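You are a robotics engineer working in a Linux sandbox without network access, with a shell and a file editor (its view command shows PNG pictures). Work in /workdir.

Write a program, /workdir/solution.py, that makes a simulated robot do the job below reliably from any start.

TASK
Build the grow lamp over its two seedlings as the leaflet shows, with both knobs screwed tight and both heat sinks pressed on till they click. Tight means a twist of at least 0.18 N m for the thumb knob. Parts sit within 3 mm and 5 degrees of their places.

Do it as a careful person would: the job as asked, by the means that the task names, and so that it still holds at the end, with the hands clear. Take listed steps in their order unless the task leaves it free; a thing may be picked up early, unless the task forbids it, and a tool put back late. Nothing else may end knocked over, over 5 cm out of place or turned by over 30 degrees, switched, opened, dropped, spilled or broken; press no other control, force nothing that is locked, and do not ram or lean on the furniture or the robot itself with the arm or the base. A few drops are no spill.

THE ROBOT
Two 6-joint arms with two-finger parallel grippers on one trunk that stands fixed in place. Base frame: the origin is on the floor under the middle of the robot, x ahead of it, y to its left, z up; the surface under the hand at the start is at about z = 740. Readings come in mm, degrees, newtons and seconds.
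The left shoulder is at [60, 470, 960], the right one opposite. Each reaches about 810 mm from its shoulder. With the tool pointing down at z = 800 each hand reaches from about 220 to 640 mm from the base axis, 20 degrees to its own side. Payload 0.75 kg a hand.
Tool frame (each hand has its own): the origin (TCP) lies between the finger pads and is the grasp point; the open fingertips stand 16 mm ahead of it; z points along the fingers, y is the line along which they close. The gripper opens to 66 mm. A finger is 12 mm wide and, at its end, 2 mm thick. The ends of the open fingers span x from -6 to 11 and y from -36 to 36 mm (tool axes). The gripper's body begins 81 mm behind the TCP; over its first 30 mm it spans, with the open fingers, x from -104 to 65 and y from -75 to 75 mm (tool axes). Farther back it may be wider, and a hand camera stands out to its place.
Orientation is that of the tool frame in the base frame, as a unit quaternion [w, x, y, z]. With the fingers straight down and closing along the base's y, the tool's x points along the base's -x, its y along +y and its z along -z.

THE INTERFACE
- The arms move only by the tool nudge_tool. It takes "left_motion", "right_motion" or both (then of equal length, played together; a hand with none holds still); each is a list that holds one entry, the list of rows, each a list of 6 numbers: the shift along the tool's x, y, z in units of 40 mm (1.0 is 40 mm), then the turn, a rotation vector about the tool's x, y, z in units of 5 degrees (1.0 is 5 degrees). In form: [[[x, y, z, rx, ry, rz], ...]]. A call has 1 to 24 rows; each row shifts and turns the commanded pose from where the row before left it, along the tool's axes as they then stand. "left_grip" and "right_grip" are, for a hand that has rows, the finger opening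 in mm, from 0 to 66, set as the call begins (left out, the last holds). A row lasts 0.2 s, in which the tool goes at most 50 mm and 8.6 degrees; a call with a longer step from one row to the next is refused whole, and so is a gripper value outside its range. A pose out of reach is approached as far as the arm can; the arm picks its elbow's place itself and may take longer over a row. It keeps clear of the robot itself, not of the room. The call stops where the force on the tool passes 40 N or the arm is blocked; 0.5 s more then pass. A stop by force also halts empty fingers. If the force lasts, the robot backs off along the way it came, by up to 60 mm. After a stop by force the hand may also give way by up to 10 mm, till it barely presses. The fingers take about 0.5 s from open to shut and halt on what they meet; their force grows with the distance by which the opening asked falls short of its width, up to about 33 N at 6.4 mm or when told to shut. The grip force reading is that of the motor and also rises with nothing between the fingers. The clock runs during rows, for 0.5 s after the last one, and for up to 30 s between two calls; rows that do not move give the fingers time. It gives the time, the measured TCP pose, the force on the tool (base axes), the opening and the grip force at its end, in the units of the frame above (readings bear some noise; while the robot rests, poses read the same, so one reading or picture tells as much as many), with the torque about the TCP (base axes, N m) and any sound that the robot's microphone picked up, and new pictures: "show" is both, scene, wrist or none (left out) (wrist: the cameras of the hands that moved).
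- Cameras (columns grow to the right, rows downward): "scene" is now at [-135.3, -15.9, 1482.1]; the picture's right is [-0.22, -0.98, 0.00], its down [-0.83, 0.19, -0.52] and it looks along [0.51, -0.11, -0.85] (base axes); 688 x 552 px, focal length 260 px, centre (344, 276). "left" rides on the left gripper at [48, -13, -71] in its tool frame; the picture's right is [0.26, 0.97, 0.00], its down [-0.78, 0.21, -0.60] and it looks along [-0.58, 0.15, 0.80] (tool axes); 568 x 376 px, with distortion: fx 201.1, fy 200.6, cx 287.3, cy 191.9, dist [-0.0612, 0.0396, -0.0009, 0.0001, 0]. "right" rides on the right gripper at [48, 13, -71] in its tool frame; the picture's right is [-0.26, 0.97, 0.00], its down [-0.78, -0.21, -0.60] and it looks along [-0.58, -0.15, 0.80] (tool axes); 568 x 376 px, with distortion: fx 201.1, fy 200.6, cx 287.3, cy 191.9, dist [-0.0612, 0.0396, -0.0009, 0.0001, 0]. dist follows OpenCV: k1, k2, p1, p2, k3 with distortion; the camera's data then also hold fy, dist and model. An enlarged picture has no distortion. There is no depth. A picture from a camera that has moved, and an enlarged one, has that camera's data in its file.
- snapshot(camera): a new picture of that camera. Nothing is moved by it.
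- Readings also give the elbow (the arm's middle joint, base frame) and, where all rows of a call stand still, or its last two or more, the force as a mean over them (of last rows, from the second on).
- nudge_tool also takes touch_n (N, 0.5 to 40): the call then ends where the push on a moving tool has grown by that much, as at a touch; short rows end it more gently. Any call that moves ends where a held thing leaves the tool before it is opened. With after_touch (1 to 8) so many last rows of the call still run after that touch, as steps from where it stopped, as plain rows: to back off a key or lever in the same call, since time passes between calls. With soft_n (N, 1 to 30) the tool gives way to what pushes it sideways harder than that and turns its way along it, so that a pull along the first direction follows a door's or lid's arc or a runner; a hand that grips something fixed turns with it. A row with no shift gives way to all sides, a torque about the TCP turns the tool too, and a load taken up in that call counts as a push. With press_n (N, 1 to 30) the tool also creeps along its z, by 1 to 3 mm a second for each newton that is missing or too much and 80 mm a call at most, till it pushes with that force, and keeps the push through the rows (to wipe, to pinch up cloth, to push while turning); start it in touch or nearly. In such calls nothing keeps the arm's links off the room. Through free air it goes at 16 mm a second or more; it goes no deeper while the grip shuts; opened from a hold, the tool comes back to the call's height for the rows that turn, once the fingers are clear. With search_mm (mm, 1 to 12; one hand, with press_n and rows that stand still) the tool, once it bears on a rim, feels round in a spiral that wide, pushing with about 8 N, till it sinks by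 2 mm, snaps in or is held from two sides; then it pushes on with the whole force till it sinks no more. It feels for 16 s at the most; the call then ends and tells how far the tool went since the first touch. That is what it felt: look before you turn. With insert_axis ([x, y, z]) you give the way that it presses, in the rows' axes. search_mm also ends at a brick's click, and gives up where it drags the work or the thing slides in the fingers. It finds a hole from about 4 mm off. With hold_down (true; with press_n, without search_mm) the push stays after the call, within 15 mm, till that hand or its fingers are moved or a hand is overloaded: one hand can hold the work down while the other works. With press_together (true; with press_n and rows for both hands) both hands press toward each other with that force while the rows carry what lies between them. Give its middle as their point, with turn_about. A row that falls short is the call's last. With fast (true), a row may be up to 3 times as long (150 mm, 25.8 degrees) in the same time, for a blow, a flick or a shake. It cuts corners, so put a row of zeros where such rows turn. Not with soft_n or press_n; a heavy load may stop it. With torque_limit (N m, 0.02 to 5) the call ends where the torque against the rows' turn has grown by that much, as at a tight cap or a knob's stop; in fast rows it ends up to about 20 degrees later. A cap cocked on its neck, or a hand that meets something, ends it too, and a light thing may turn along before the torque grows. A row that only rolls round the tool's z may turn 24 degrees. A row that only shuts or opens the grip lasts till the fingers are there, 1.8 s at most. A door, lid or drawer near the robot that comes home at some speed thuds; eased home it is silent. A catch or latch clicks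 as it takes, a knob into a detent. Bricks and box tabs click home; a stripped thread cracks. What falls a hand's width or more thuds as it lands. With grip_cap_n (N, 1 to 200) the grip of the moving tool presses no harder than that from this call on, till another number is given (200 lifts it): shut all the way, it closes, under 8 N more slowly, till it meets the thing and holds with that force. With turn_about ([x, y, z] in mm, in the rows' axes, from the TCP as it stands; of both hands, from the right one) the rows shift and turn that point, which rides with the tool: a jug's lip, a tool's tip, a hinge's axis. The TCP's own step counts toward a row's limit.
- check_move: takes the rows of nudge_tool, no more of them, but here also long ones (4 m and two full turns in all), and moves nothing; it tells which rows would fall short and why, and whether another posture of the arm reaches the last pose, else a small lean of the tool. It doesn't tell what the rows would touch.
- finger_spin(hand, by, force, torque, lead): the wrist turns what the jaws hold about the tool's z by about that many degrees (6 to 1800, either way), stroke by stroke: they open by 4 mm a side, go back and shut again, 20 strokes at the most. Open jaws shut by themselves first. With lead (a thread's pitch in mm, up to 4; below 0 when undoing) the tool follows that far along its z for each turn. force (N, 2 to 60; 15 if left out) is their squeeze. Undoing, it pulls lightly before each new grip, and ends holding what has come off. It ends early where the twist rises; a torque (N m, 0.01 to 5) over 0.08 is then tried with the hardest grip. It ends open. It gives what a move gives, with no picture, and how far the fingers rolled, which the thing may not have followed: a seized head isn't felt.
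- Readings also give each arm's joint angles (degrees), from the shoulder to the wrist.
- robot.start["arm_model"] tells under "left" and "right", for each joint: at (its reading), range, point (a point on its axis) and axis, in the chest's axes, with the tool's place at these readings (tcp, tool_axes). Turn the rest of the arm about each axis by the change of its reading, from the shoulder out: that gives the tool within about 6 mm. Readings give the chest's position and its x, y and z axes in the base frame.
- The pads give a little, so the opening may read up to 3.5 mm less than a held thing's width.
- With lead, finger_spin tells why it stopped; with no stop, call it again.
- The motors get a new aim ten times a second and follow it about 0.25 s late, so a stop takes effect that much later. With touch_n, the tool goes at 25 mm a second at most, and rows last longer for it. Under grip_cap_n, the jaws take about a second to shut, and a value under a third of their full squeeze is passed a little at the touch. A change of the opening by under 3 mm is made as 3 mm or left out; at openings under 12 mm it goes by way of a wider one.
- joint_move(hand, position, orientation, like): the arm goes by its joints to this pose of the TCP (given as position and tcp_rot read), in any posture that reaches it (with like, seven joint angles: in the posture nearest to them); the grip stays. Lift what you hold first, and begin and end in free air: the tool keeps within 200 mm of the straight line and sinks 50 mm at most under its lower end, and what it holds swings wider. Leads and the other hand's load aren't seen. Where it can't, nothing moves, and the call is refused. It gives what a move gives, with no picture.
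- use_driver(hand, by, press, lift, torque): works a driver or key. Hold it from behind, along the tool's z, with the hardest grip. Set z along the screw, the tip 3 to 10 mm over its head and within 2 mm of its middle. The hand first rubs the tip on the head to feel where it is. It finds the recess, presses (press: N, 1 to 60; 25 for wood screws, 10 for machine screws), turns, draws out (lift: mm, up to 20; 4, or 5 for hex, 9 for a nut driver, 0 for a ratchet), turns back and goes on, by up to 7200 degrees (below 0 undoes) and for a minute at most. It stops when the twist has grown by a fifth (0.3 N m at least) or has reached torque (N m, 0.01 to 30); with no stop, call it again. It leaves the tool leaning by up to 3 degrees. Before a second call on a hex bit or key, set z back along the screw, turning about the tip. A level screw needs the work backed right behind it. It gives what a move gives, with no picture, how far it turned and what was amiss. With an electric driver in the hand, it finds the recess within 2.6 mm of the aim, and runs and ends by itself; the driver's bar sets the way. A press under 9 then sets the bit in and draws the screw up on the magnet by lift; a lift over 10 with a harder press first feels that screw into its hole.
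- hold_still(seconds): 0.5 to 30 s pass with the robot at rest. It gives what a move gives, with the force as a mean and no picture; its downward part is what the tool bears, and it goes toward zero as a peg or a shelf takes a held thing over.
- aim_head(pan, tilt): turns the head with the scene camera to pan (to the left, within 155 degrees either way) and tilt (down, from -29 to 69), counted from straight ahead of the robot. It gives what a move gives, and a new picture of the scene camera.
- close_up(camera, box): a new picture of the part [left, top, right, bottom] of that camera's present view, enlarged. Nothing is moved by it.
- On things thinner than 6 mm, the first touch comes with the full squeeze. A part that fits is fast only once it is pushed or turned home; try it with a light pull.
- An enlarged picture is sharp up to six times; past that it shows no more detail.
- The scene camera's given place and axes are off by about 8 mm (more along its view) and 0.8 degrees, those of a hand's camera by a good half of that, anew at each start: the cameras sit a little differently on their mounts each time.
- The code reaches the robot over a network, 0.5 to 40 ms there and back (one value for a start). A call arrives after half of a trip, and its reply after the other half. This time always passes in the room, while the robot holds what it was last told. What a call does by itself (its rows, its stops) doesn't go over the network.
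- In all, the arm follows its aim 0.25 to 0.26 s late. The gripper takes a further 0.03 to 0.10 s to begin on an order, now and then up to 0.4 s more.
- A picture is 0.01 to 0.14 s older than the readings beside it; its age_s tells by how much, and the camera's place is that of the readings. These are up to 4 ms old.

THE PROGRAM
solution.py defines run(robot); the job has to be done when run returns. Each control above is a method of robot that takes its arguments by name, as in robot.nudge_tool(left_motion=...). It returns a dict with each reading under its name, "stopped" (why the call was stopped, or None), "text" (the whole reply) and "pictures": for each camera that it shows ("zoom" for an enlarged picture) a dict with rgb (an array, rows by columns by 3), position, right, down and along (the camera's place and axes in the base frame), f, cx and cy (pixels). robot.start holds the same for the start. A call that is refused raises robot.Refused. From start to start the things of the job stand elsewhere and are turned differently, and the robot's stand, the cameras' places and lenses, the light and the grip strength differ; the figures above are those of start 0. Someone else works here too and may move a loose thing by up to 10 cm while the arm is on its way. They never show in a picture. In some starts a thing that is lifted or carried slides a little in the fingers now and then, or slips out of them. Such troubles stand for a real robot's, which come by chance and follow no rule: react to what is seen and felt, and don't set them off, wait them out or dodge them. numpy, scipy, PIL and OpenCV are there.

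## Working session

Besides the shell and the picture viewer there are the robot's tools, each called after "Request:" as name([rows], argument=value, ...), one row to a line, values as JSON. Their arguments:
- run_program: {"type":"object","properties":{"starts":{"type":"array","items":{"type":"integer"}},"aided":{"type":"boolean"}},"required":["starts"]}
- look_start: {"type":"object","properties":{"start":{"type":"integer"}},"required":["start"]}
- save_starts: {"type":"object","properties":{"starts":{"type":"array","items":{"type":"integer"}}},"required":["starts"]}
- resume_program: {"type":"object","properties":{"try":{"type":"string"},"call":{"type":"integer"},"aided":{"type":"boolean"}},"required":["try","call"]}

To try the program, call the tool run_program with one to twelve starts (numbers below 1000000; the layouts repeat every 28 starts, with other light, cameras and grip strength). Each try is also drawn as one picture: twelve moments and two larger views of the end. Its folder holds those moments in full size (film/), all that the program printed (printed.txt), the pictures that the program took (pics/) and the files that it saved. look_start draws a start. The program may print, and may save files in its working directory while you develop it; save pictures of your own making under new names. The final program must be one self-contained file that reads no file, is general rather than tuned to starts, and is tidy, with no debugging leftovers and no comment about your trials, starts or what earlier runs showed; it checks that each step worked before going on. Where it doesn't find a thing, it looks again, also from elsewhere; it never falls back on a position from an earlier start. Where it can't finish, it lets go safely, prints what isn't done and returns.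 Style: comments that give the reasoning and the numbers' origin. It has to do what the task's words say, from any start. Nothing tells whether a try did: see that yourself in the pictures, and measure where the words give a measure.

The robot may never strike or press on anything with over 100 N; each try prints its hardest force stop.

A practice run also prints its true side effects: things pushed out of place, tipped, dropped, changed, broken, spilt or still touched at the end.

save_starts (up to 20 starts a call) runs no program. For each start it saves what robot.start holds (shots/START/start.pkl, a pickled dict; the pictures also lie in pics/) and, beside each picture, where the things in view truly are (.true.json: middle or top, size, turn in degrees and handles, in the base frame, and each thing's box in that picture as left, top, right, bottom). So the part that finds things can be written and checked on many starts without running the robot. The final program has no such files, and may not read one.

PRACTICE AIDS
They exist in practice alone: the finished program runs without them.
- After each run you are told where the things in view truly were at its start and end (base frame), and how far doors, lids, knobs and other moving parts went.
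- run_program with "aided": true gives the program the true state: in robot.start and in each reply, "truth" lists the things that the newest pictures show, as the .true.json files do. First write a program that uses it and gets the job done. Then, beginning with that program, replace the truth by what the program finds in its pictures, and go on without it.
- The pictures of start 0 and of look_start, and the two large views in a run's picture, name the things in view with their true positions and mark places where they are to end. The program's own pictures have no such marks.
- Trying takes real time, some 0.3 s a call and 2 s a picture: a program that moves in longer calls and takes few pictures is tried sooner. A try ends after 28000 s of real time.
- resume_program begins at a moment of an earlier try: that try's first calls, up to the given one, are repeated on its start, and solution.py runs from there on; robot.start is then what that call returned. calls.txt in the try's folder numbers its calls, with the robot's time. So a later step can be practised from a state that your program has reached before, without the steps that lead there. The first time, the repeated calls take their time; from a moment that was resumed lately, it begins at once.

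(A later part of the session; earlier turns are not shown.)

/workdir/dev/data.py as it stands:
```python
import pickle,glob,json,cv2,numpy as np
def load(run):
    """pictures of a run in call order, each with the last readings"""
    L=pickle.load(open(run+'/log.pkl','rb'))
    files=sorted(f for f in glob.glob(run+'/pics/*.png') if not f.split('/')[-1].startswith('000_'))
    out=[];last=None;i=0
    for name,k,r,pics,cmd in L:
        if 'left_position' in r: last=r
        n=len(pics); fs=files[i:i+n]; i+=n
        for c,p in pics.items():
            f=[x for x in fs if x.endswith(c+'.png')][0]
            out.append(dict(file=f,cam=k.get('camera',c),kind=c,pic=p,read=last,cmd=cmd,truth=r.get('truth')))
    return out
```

```bash
cd /workdir && cat dev/wrap.py dev/x_knob.py dev/base.py dev/d5.py dev/d6.py
```

```text
# ================================================================ development wrapper
import pickle, time, base64, zlib, traceback, functools
np.set_printoptions(precision=2, suppress=True, linewidth=220)
KINDS={k.name:k for k in (BASE,SAUCER,BAR,POST,POT,SHADE,MODULE,KNOB,SINK,HOLDER)}
NAMES={'lamp base':BASE,'pot saucer':SAUCER,'lamp bar':BAR,'square post':POST,'seedling pot':POT,'lamp shade':SHADE,'light module':MODULE,'thumb knob':KNOB,'heat sink':SINK,'post holder':HOLDER}
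class DEV: out=None; n=0; t=0; depth=0; fits=[]; g=None; done=[]; log=[]; last=None; truth=None; pics=0
def P(*a): print('%4d %5.0f '%(DEV.n,DEV.t)+'  '*DEV.depth+' '.join(map(str,a)),file=DEV.out,flush=True)
def v6(m): return np.r_[m[:3,3],turn_of(m[:3,:3])]
def kname(shape): return next((k.name for k in KINDS.values() if k.shape is shape),'?')
def brief(x):
    if isinstance(x,Arm): return x.name[0].upper()
    if isinstance(x,Thing): return '%s%s'%(x.kind.name,x.at.round().astype(int))
    if isinstance(x,Kind): return x.name
    if isinstance(x,Place): return ('place' if x.carrier else 'spot')+str(x.pose[:3,3].round().astype(int))
    if isinstance(x,np.ndarray) and x.shape==(4,4): return str(x[:3,3].round(1))
    if isinstance(x,(tuple,list)): return '('+','.join(map(brief,x))+')'
    if isinstance(x,float): return '%.2f'%x
    return str(x)
def traced(cls,name,inline=False):
    f=getattr(cls,name)
    @functools.wraps(f)
    def w(self,*a,**k):
        if not inline: P(name,*map(brief,a))
        DEV.depth+=1
        try: r=f(self,*a,**k)
        except Trouble as e:
            if not hasattr(e,'told'): e.told=1; P('TROUBLE',e)
            raise
        finally: DEV.depth-=1
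        if inline: P(name,*map(brief,a),'->',brief(r))
        elif r is False: P('-> False')
        return r
    setattr(cls,name,w)
_call=Rig.call
def call(self,name,**k):
    DEV.n+=1; r=_call(self,name,**k)
    if 'time' in r: DEV.t=r['time']
    if 'left_position' in r: DEV.last=r
    DEV.log.append((name,k,{a:b for a,b in r.items() if a not in('pictures','truth')},[(a.q.copy(),a.aim) for a in self.arms]))
    extra=[l for l in r.get('text','').split('\n') if re.search('sound|reach|left the',l) and 'none' not in l.lower()]
    if r.get('stopped') or extra: P('!!',name,r.get('stopped'),extra)
    return r
Rig.call=call
_fit=fit
def fit(views,shape,start,freedom,spans=(2.5,1.5,1.,.7),others=(),prior=None,frame=np.eye(4)):
    r=_fit(views,shape,start,freedom,spans,others,prior,frame); ref=getattr(DEV,'ref',None); ref=start if ref is None else ref
    i=len(DEV.fits); v=views[0]
    if hasattr(v,'tool'):
        P('fit#%d %s %.2f'%(i,kname(shape),r[1]),r[0][:3,3],'yaw %.1f tilt %.1f'%(yaw_of(r[0]),tilt_of(r[0])),'d',v6(inv(ref@frame)@r[0]@frame).round(1))
        DEV.fits.append(dict(n=DEV.n,png=cv2.imencode('.png',v.rgb)[1],blocked=cv2.imencode('.png',v.blocked)[1],f=v.f,middle=v.middle,camera=v.camera,tool=v.tool,kind=kname(shape),ref=ref,start=start,args=getattr(DEV,'args',None),freedom=freedom,others=[(kname(s),m) for s,m in others],frame=frame,result=r))
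    return r
_locate=locate
def locate(views,shape,m,extent,*a,**k):
    DEV.ref=m; DEV.args=extent
    try: return _locate(views,shape,m,extent,*a,**k)
    finally: DEV.ref=DEV.args=None
_line,_settle,_grip=Arm.line,Arm.settle,Arm.grip
def line(self,goal,*a,**k):
    r=_line(self,goal,*a,**k); p=self.hold[:3,3] if self.load else np.zeros(3)
    if VERBOSE: P('line z%.1f'%goal[2,3],'err',apply(self.tool,p)-apply(goal,p),turn_of(self.tool[:3,:3]@goal[:3,:3].T),'F',DEV.last[self.name+'_force'],self.gap)
    return r
def settle(self,goal,point=(0,0,0),*a,**k):
    n=DEV.n; r=_settle(self,goal,point,*a,**k)
    if VERBOSE: P('settle %d'%(DEV.n-n),'err',apply(self.tool,point)-apply(goal,point),turn_of(self.tool[:3,:3]@goal[:3,:3].T))
    return r
def grip(self,*a,**k):
    r=_grip(self,*a,**k)
    if VERBOSE: P('grip',a,r,DEV.last[self.name+'_finger_force'])
    return r
Arm.line,Arm.settle,Arm.grip=line,settle,grip
_stir=Builder.stir
def stir(self,arm,goal,radius,*a):
    n=DEV.n; _stir(self,arm,goal,radius,*a); p=arm.hold[:3,3]
    if VERBOSE: P('stir %.1f'%radius,'err',apply(arm.tool,p)-apply(goal,p),turn_of(arm.tool[:3,:3]@goal[:3,:3].T),'F',DEV.last[arm.name+'_force'])
Builder.stir=stir
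for n_ in TRACED:
    if hasattr(Builder,n_): traced(Builder,n_)
for n_ in ('plan','sits'): traced(Builder,n_,True)
def state(g):
    return dict(n=DEV.n,things=[{**t.__dict__,'kind':t.kind.name} for t in g.things],done=list(DEV.done),
        rig={k:v for k,v in g.__dict__.items() if k not in('robot','arms','things') and not callable(v)},
        arms=[{**{k:v for k,v in a.__dict__.items() if k!='rig'},'lens':{**a.lens,'rgb':0*a.lens['rgb']},'load':g.things.index(a.load) if a.load else None} for a in g.arms])
def checkpoint(g,tag):
    open('cp_%s.bin'%tag,'wb').write(zlib.compress(pickle.dumps(state(g)))); P('CHECKPOINT',tag,'call',DEV.n)
def restore(robot,s):
    g=Builder.__new__(Builder); g.robot=robot; g.__dict__.update(s['rig']); g.things=[]; g.arms=[]
    for d in s['things']:
        t=Thing.__new__(Thing); t.__dict__.update(d); t.kind=KINDS[d['kind']]; g.things.append(t)
    for d in s['arms']:
        a=Arm.__new__(Arm); a.__dict__.update(d); a.rig=g; a.load=None if d['load'] is None else g.things[d['load']]; g.arms.append(a)
    DEV.n=s['n']; DEV.replay=list(s['done']); DEV.done=list(s['done']); DEV.last=robot.start
    return g
_mount=Builder.mount
def mount(self,kind,*a,**k):
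    if getattr(DEV,'replay',None): return self.things[DEV.replay.pop(0)]
    if len(DEV.done)>=STOP_AFTER: raise StopIteration
    t=_mount(self,kind,*a,**k); DEV.done.append(self.things.index(t)); checkpoint(self,len(DEV.done)); return t
Builder.mount=mount
def true_of(name,at):
    T=[t for t in DEV.last.get('truth') or [] if name in t['name']]
    t=min(T,key=lambda t:norm(np.array(t['centre'][:2])-at[:2]),default=None)
    return t and (t['centre'],t['yaw'],t['tilt'])
def report(a,tag):
    r=DEV.last; P(tag,'tool',a.tool[:3,3],'yaw %.1f'%yaw_of(a.tool),'gap',a.gap,r[a.name+'_finger_force'],'F',r[a.name+'_force'],'T',r[a.name+'_torque'])
def said(r): P('TEXT',[l for l in r['text'].split('\n') if not re.match(r'(left|right|chest|head|time|truth)',l)])
def true_things(g):
    r=g.call('snapshot',camera='scene'); return r.get('truth') or []
def run(robot):
    DEV.out=open('out.txt','w'); DEV.n=0; DEV.fits=[]; DEV.done=[]; DEV.log=[]; DEV.depth=0; DEV.replay=None; t0=time.process_time()
    try:
        if STATE: g=restore(robot,pickle.loads(zlib.decompress(base64.b64decode(STATE))))
        else:
            g=Builder(robot); begin(g); checkpoint(g,0)
        DEV.g=g; experiment(g)
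    except StopIteration: pass
    except Exception as e:
        P('END',traceback.format_exc() if not isinstance(e,Trouble) else e); print('FAILED',repr(e))
    finally:
        P('cpu %.0f'%(time.process_time()-t0)); pickle.dump(DEV.fits,open('fits.pkl','wb')); pickle.dump(DEV.log,open('log.pkl','wb')); DEV.out.close()
def begin(g):
    T=g.robot.start['truth']
    g.things=[Thing(NAMES[t['name']],upright((*t['centre'][:2],t['foot_top_z'][0]),t['yaw'])) for t in T if t['name'] in NAMES]
    B=g.all(BASE)[0]; X,Y=np.meshgrid(*[MAP_CORNER[i]+CELL*np.arange(MAP_SIZE[i]) for i in(0,1)],indexing='ij')
    g.clutter[np.hypot(X-B.at[0]-40,Y-B.at[1]+450)<60]=840; g.table_edge=np.maximum(X-(B.at[0]-175),0)
    for a in g.arms: g.park(a)
    g.call('aim_head',pan=0,tilt=48)
    for box in((130,130,370,322),(318,130,558,322),(224,130,464,322)): g.call('close_up',camera='scene',box=list(box))
    d=g.calibrate(B); P('base',v6(B.pose))
    for a in g.arms: P(a.name,a.zero,v6(a.mount@inv(a.nominal_mount)))
def experiment(g): g.build()
def fetch(g,kind,place):
    for _ in range(5):
        (c,a,grip,target,end),k=min(((g.plan(t,place),t) for t in g.all(kind) if not t.fitted),key=lambda o:o[0][0])
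        if not g.pick(a,k,grip): continue
        if target is place: return a,k,end
        g.put(a,target,end); g.let_go(a,kind); g.sits(a,k,target)
def resync(g,a):
    q0=a.q.copy(); x,y,z,w=Rotation.from_matrix(a.aim[:3,:3]).as_quat()
    r=g.call('joint_move',hand=a.name,position=list(map(float,a.aim[:3,3])),orientation=[float(v) for v in(w,x,y,z)]); P('resync dq',a.q-q0,'aim-q',a.solve(a.aim)-a.q); said(r)
def do_knob(g,post,test):
    place=Place(post,(0,0,SHOULDER+BAR_TOP),10)
    a,k,end=fetch(g,KNOB,place)
    span=g.strokes(a,place.pose,g.grips(a,KNOB,place.pose,g.ground(k),30))[end]; P('span',span,end)
    def lower(arm,place,tool):
        g.line_up(arm,tool,place.depth); DEV.tool=tool
        arm.line(raised(tool,4),2,free=False); P('foot over bar',arm.load.at[2]-place.pose[2,3])
        return True
    g.lower=lower; g.put(a,place,end); del g.lower
    tool=a.tool; axis=apply(tool,a.hold[:3,3]*(1,0,1)); a.load=None; turned=0; fast=end[1]==0
    def at(angle,turned,press=0): return raised(swivel(axis,-angle)@tool,-1.1*turned/360-press)
    a.grip(0,10,2)
    while turned<3600:
        stop=a.follow([a.angles(at(x,turned+x,2 if turned<300 else 0)) for x in range(0,span+1,5)],80 if fast else 30,free=False,torque_limit=0.1,fast=fast)
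        report(a,'stroke %d'%turned); P('   err',apply(a.tool,a.hold[:3,3]*(1,0,1))-axis,true_of('knob',axis))
        if stop: said(DEV.last); break
        turned+=span; a.grip(42,200,1)
        a.follow([a.angles(at(x,turned)) for x in range(span,-1,-5)],110 if fast else 35,fast=fast)
        a.settle(at(0,turned),(0,0,9),1.0,2,1.5,3,2); a.grip(0,10,4)
    now=wrap(yaw_of(tool)-yaw_of(a.tool)-span/2)+span/2; P('stopped at',now,'aim-q',a.solve(a.aim)-a.q)
    a.grip(42,200,1); report(a,'opened'); P('aim-q',a.solve(a.aim)-a.q); resync(g,a)
    a.follow([a.angles(at(x,turned+now)) for x in np.linspace(now,now%45,20)],35); now%=45; a.settle(at(now,turned+now),(0,0,9),1.0,2,1.5,3,2)
    a.grip(0,20,4); report(a,'gripped'); P(true_of('knob',axis))
    if test:
        for x in range(2,50,2):
            a.follow([a.angles(at(now+x,turned))],None,free=False,rest=1); report(a,'step %d'%x); P('      ',true_of('knob',axis))
            if 'sound' in DEV.last['text']: said(DEV.last)
            if abs(DEV.last[a.name+'_torque'][2])>.75: break
    else:
        stop=a.follow([a.angles(at(now+x,turned)) for x in np.arange(0,40,1.5)],None,free=False,torque_limit=0.3); report(a,'tight'); said(DEV.last); P(true_of('knob',axis))
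    g.let_go(a,KNOB); resync(g,a); k.pose=place.pose; k.fitted=True; g.sight(a,k,4,90,6); P(true_of('knob',axis))
def experiment(g):
    global LEANS
    g.build(); bar=g.all(BAR)[0]
    T=true_things(g); DEV.last['truth']=T
    if any(t['tilt']>3 for t in T if t['name'] in NAMES): raise Trouble('bad replay')
    posts=sorted([t for t in g.all(POST)],key=lambda t:t.at[1])
    LEANS=[25]; do_knob(g,posts[0],False); LEANS=range(0,50,5); do_knob(g,posts[1],True)
    shades=[g.mount(SHADE,Place(bar,(s*HOLE,0,-12),26)) for s in (1,-1)]
    for s in shades: g.mount(MODULE,Place(s,(0,0,37),7))
    for s in shades:
      s.pose=upright(s.at,yaw_of(bar.pose)); place=Place(s,(0,0,37),17)
      a,k,end=fetch(g,SINK,place)
      def lower(arm,place,tool):
        g.line_up(arm,tool,place.depth); DEV.tool=tool; arm.line(raised(tool,13)); arm.settle(raised(tool,10),arm.hold[:3,3],.5,2,.7,1,3); checkpoint(g,'s')
        for h in (5,2,-1,-4,-8,-12,-16,-20,-24):
            stop=arm.line(raised(tool,h),2,free=False); P('foot over seat',arm.load.at[2]-place.pose[2,3],true_of('sink',place.pose[:3,3])); said(DEV.last)
            if stop or 'click' in DEV.last['text']: break
        return True
      g.lower=lower; g.put(a,place,end); del g.lower
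      g.let_go(a,SINK); g.sits(a,k,place); k.fitted=True
import sys,pickle,glob,json,os
ROOT='/workdir/'
def src(*names):
    return ''.join(open(f).read() for n in names for f in sorted(glob.glob(ROOT+'src/%s*.py'%n)))
exec(src('00','10','20','30')); exec(open(ROOT+'dev/stub.py').read())
import data
from scipy.spatial import cKDTree
class Fake:
    def __init__(s,n=0): s.start=pickle.load(open(ROOT+'shots/%d/start.pkl'%n,'rb'))
def truth(n): return json.load(open(ROOT+'shots/%d/pics/000_scene.true.json'%n))['things']
def rig0():
    g=Rig0(Fake(0)); R,L=g.arms['right'],g.arms['left']
    R.zero=np.array([-0.62,0.08,-0.17,1.75,0.34,-0.05]); L.zero=np.array([-0.15,0.39,-0.33,0.51,-0.34,-2.33])
    R.mount=R.mount@pose((3.85,2.17,1.84),(.1,.58,.01)); L.mount=L.mount@pose((0,0,0))
    R.mount=pose((3.85,2.17,1.84),(.1,.58,.01))@R.nominal_mount; L.mount=pose((-3.12,1.02,-3.02),(-.12,.02,.07))@L.nominal_mount
    return g
def views_of(run):
    g=rig0(); out={}
    for d in data.load(ROOT+'runs/'+run):
        if d['kind']!='zoom' or d['cam']=='scene': continue
        for a in g.arms.values(): a.read(d['read'])
        a=g.arms[d['cam']]; p=dict(d['pic'],rgb=cv2.imread(d['file'])[...,::-1].copy())
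        v=View(p,a.tool@a.mount); v.tools={h:b.tool for h,b in g.arms.items()}; v.cam=d['cam']; v.gaps={h:b.gap for h,b in g.arms.items()}
        out[int(d['file'].split('/')[-1][:3])]=v
    return out
def draw(v,items,k=2,gamma=0.6,others=(),crop=True):
    im=(255*(v.rgb[...,::-1]/255.)**gamma).astype(np.uint8); im[v.blocked>0]=im[v.blocked>0]*.7+(0,0,50)
    im=cv2.resize(im,None,fx=k,fy=k,interpolation=cv2.INTER_CUBIC); U=[]
    for shape,m in items:
        e,uv,n=v.outline(shape,m,others); U.append(uv)
        for p,h in zip(uv,e.hue): cv2.circle(im,tuple(np.round(((p+.5)*k-.5)*16).astype(int)),16,(0,255,0) if h.any() else (0,255,255),-1,cv2.LINE_AA,4)
    U=np.vstack(U)
    if crop and len(U):
        a=np.maximum((U.min(0)-15)*k,0).astype(int); b=((U.max(0)+15)*k).astype(int); im=im[a[1]:b[1],a[0]:b[0]]
    return im
def sheet(ims,name='a',cols=3,cell=460):
    rows=-(-len(ims)//cols); S=np.zeros((rows*cell,cols*cell,3),np.uint8)
    for i,im in enumerate(ims):
        s=cell/max(im.shape[:2]); im=cv2.resize(im,None,fx=s,fy=s,interpolation=cv2.INTER_AREA if s<1 else cv2.INTER_CUBIC)[:cell,:cell]
        S[i//cols*cell:i//cols*cell+im.shape[0],i%cols*cell:i%cols*cell+im.shape[1]]=im
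    cv2.imwrite(ROOT+'pics/%s.png'%name,S)
def fit_dims(make,D,obs,free,spans=(1.5,1,.7,.5,.4,.4),prior=1.0):
    """obs: list of [view,pose,freedom]; refines dims D[k] for k in free and the poses"""
    D0=dict(D)
    for sp in spans:
        S=make(D); Sd=[make({**D,k:D[k]+.03}) for k in free]; n=len(free); N=n+6*len(obs)
        A=np.zeros((N,N)); b=np.zeros(N)
        for i,k in enumerate(free): A[i,i]+=1/prior**2; b[i]-=(D[k]-D0[k])/prior**2
        for j,o in enumerate(obs):
            v,m,fr=o[:3]; e,uv,nm=v.outline(S,m); span=max(2,sp*v.scale(m[:3,3])); off,st=v.find_edges(e,uv,nm,span); eye=apply(inv(m),v.camera[:3,3])
            J=np.zeros((len(uv),N))
            for i,s in enumerate(Sd):
                q=s.edges(eye).at; d,ix=cKDTree(q).query(e.at); J[:,i]=np.where(d<.1,((v.pixels(apply(m,q[ix]))-uv)*nm).sum(1)/.03,0)
            for i,d in enumerate(.01*np.eye(6)): J[:,n+6*j+i]=((v.pixels(apply(m@pose(d[:3],d[3:]),e.at))-uv)*nm).sum(1)/.01
            w=edge_weights(e,off,st,2*span)/(.5*span)**2
            A+=J.T@(w[:,None]*J); b+=J.T@(w*off); s=slice(n+6*j,n+6*j+6); A[s,s]+=np.diag(1/np.square(fr,dtype=float))
        x=np.linalg.solve(A,b)
        for i,k in enumerate(free): D[k]+=x[i]
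        for j,o in enumerate(obs): o[1]=o[1]@pose(x[n+6*j:n+6*j+3],x[n+6*j+3:n+6*j+6])
    sd=np.sqrt(np.diag(inv(A)))
    print({k:'%.2f+-%.2f'%(D[k],sd[i]) for i,k in enumerate(free)})
exec(open('base.py').read()); exec(src('15','40'))
NAMES={'lamp base':BASE,'pot saucer':SAUCER,'lamp bar':BAR,'square post':POST,'seedling pot':POT,'lamp shade':SHADE,'light module':MODULE,'thumb knob':KNOB,'heat sink':SINK,'post holder':HOLDER}
def world(n):
    g=Rig(Fake(n))
    g.things=[Thing(NAMES[t['name']],upright((*t['centre'][:2],t['foot_top_z'][0]),t['yaw'])) for t in truth(n) if t['name'] in NAMES]
    return g
if __name__=='__main__':
  for n in (0,14,27):
    g=world(n); print(len(g.things),len(BODY))
    for a in g.arms:
        t=time.time(); V=g.vantages(a,g.all(BASE)[0].at+15*UP,7); print(time.time()-t)
        for m in V:
            t=time.time(); p=g.route(a,m); a.q=p[-1]; print(a.q.round(),m[:3,3].round(),len(p),max(a.true_pose(q)[2,3] for q in p).round(),'%.2f'%(time.time()-t))
exec(open('d5.py').read().split("if __name__")[0]); exec(src('50')); Rig=Handler
def fake_clutter(g):
    B=g.all(BASE)[0]; X,Y=np.meshgrid(*[MAP_CORNER[i]+CELL*np.arange(MAP_SIZE[i]) for i in(0,1)],indexing='ij')
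    g.clutter[np.hypot(X-B.at[0]-40,Y-B.at[1]+450)<60]=840
    g.table_edge=np.maximum(X-(B.at[0]-175),0)
for n in map(int,sys.argv[1:]):
    g=world(n); fake_clutter(g); B=g.all(BASE)[0]; o='%2d '%n; t0=time.time()
    def do(kind,place):
        global o
        T=[t for t in g.all(kind) if not t.fitted]
        if not T: o+=' NONE'; return Thing(kind,place.pose)
        (c,a,g1,p,g2),t=min(((g.plan(t,place),t) for t in T),key=lambda x:x[0][0])
        if c==np.inf: o+=' %s:XXX'%kind.name[:3]
        else:
            o+=' %s:%s%d'%(kind.name[:3],a.name[0],g1[1])+('@%d'%g1[2] if g1[2] else '')
            if p is not place:
                t.pose=p.pose@upright((0,0,0),g2[0]-g1[0]); c,a,g1,p,g2=g.plan(t,place); o+='>%s%d'%(a.name[0],g1[1])+('' if p is place else '!')
            if kind is KNOB: o+='/%d'%g.strokes(a,place.pose,g.grips(a,kind,place.pose,g.ground(t),30))[g2]
        t.pose=place.pose; t.fitted=True; return t
    S=do(SAUCER,Place(B,(0,0,PLATE),6))
    for s in(1,-1): do(POT,Place(S,(s*HOLE,0,2.5),10))
    P=[do(POST,Place(B,(s*STUD,0,PLATE),23.5)) for s in(1,-1)]
    R=do(BAR,Studs(P))
    for s in(1,-1): do(KNOB,Place(R,(s*STUD,0,14),10))
    H=[do(SHADE,Place(R,(s*HOLE,0,-12),26)) for s in(1,-1)]
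    for h in H: do(MODULE,Place(h,(0,0,36),8))
    for h in H: do(SINK,Place(h,(0,0,37),17))
    print(o,'%.0fs'%(time.time()-t0),flush=True)
```

View /workdir/start0/pics/000_scene.png

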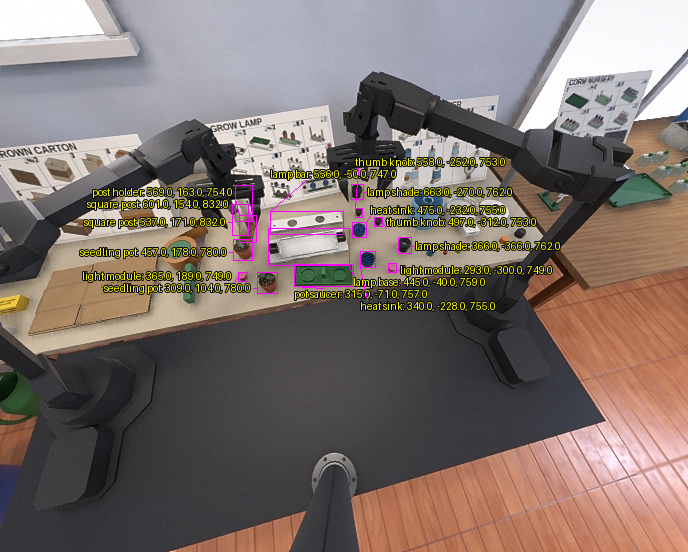

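```bash
cd /workdir && ls runs | tail -20; ls runs/017_start0; tail -60 runs/017_start0/out.txt | cut -c1-220
```

```text
010_start0
011_start0
012_start0
013_start0
014_start0
015_start0
016_start0
017_start0
018_start112
018_start113
018_start114
018_start115
018_start116
018_start117
018_start118
018_start119
018_start120
018_start121
018_start122
018_start123
calls.txt
cp_10.bin
cp_7.bin
cp_8.bin
cp_9.bin
cp_s.bin
film
film.png
fits.pkl
log.pkl
out.txt
pics
printed.txt
solution.py
 578   985     grip (46,) 46.5 0.1
 579   987     line z965.7 err [-0.43  0.11 -0.6 ] [-0.04  0.16  0.15] F [-11.4, 13.8, -5.1] 46.5
 580   987     fit#32 light module 0.95 [460.45   9.   919.35] yaw 0.5 tilt 1.0 d [ 0.8 -0.8  0.1  0.4  0.7 -0. ]
 580   987   sits L light module[460   9 919] place[461   9 919] -> True
 580   987 CHECKPOINT 10 call 580
 580   987 plan heat sink[ 475 -232  740] place[452 -94 919] -> (11.03,R,(285,30,0),place[452 -94 919],(105,30,0))
 580   987 plan heat sink[ 340 -228  740] place[452 -94 919] -> (2.61,R,(285,0,0),place[452 -94 919],(105,0,0))
 580   987 pick R heat sink[ 340 -228  740] (285,0,0)
 583   996   fit#33 heat sink 0.88 [ 342.64 -228.08  739.47] yaw 149.9 tilt 0.3 d [-2.3 -1.2 -0.5 -0.1 -0.2 -0.1]
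 584   999   line z792.5 err [-1.36  0.25  0.34] [-0.08  0.18 -0.04] F [-5.8, -5.6, 3.2] 66.0
 584   999   settle 0 err [-1.36  0.25  2.34] [-0.08  0.18 -0.04]
 585  1001   line z763.5 err [ 0.97 -1.32  0.17] [-0.13  0.21  0.35] F [-0.3, 1.6, 4.2] 66.0
 588  1003   settle 3 err [ 0.03  0.24 -0.45] [-0.07  0.24 -0.03]
 589  1004   grip (0, 200, 4) 46.0 33.3
 590  1006   line z789.3 err [ 0.27 -0.14 -2.23] [-0.26  0.17 -0.13] F [-0.2, -0.4, -7.2] 46.0
 590  1006 put R place[452 -94 919] (105,0,0)
 592  1011   fit#34 heat sink 0.94 [ 489.04 -134.83  951.18] yaw 89.3 tilt 0.5 d [ 0.2 -0.2  0.6  0.  -0.5 -0.1]
 593  1011   fit#35 shade 0.82 [453.12 -95.14 882.15] yaw -90.4 tilt 0.1 d [ 0.8  0.9 -0.1 -0.1 -0.   0. ]
 595  1014   line z961.4 err [-1.52  0.55 -2.46] [-0.12  0.56  0.09] F [0.4, 1.8, -4.4] 46.0
 596  1015   settle 1 err [-0.34  0.07  0.41] [-0.26  0.26  0.08]
 597  1016   line z951.4 err [1.63 0.25 1.68] [ 0.03 -0.22  0.01] F [15.4, 14.8, 2.6] 46.0
 600  1018   settle 3 err [-0.17 -0.78 -1.09] [ 0.07  0.07 -0.02]
 600  1018   CHECKPOINT s call 600
 601  1019   line z943.4 err [ 0.24 -0.89  0.28] [-0.04 -0.17 -0.05] F [4.6, 4.2, 3.6] 46.0
 601  1019   foot over seat 5.278164665437998 ([450.0, -94.0, 940.0], 90.0, 1)
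 601  1019   TEXT []
 602  1020   line z940.4 err [0.08 0.43 2.78] [ 0.1  -0.3  -0.05] F [3.0, 1.1, 3.6] 46.0
 602  1020   foot over seat 4.777263996229067 ([450.0, -93.0, 940.0], 90.0, 1)
 602  1020   TEXT []
 603  1021   line z937.4 err [-0.48  0.75  3.51] [ 0.13 -0.04  0.21] F [-0.2, -0.4, 2.2] 46.0
 603  1021   foot over seat 2.5053407454264516 ([449.0, -93.0, 937.0], 90.0, 1)
 603  1021   TEXT []
 604  1023   line z934.4 err [1.88 0.32 4.56] [ 0.12 -0.57 -0.2 ] F [8.7, 9.9, 13.2] 46.0
 604  1023   foot over seat 0.5581786704289016 ([451.0, -93.0, 936.0], 90.0, 0)
 604  1023   TEXT []
 605  1024   line z930.4 err [1.86 0.68 8.47] [ 0.6  -0.79  0.08] F [9.9, 9.9, 16.4] 46.0
 605  1024   foot over seat 0.4731474249816756 ([451.0, -93.0, 936.0], 90.0, 0)
 605  1024   TEXT []
 606  1026   line z926.4 err [ 2.14  0.86 12.37] [ 0.88 -1.02  0.01] F [9.1, 7.0, 19.3] 46.0
 606  1026   foot over seat 0.3723736231794419 ([451.0, -93.0, 935.0], 90.0, 0)
 606  1026   TEXT []
 607  1028   line z922.4 err [ 2.18  0.96 16.27] [ 1.15 -1.34 -0.09] F [-5.1, -5.4, 12.3] 46.0
 607  1028   foot over seat 0.26778614958664093 ([451.0, -93.0, 935.0], 91.0, 1)
 607  1028   TEXT []
 608  1031   line z918.4 err [ 2.57  1.12 20.25] [ 1.37 -1.6   0.18] F [5.5, 3.1, 19.7] 46.0
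 608  1031   foot over seat 0.25211971366729813 ([452.0, -92.0, 935.0], 91.0, 1)
 608  1031   TEXT []
 609  1034   line z914.4 err [ 3.8   1.23 23.76] [ 1.71 -1.95  0.02] F [-2.5, -6.2, 19.7] 46.0
 609  1034   foot over seat -0.2437264434545341 ([453.0, -92.0, 935.0], 91.0, 1)
 609  1034   TEXT []
 609  1034 let_go R heat sink
 611  1037   grip (66.0,) 65.8 0.0
 612  1039   line z977.7 err [-0.7  -0.45  0.49] [-0.03  0.04 -0.13] F [-11.5, -11.7, -5.1] 65.8
 613  1039   fit#36 heat sink 0.85 [454.08 -94.18 919.56] yaw 91.0 tilt 0.3 d [-0.2  3.1  0.4  1.7  1.7  1.4]
 613  1039 sits R heat sink[454 -94 920] place[453 -95 919] -> True
 613  1039 plan heat sink[ 475 -232  740] place[461   9 919] -> (11.00,R,(285,30,0),place[461   9 919],(105,30,0))
 613  1039 pick R heat sink[ 475 -232  740] (285,30,0)
 613  1039   TROUBLE the right arm finds no free way
 613  1039 END the right arm finds no free way
 613  1039 cpu 20
```

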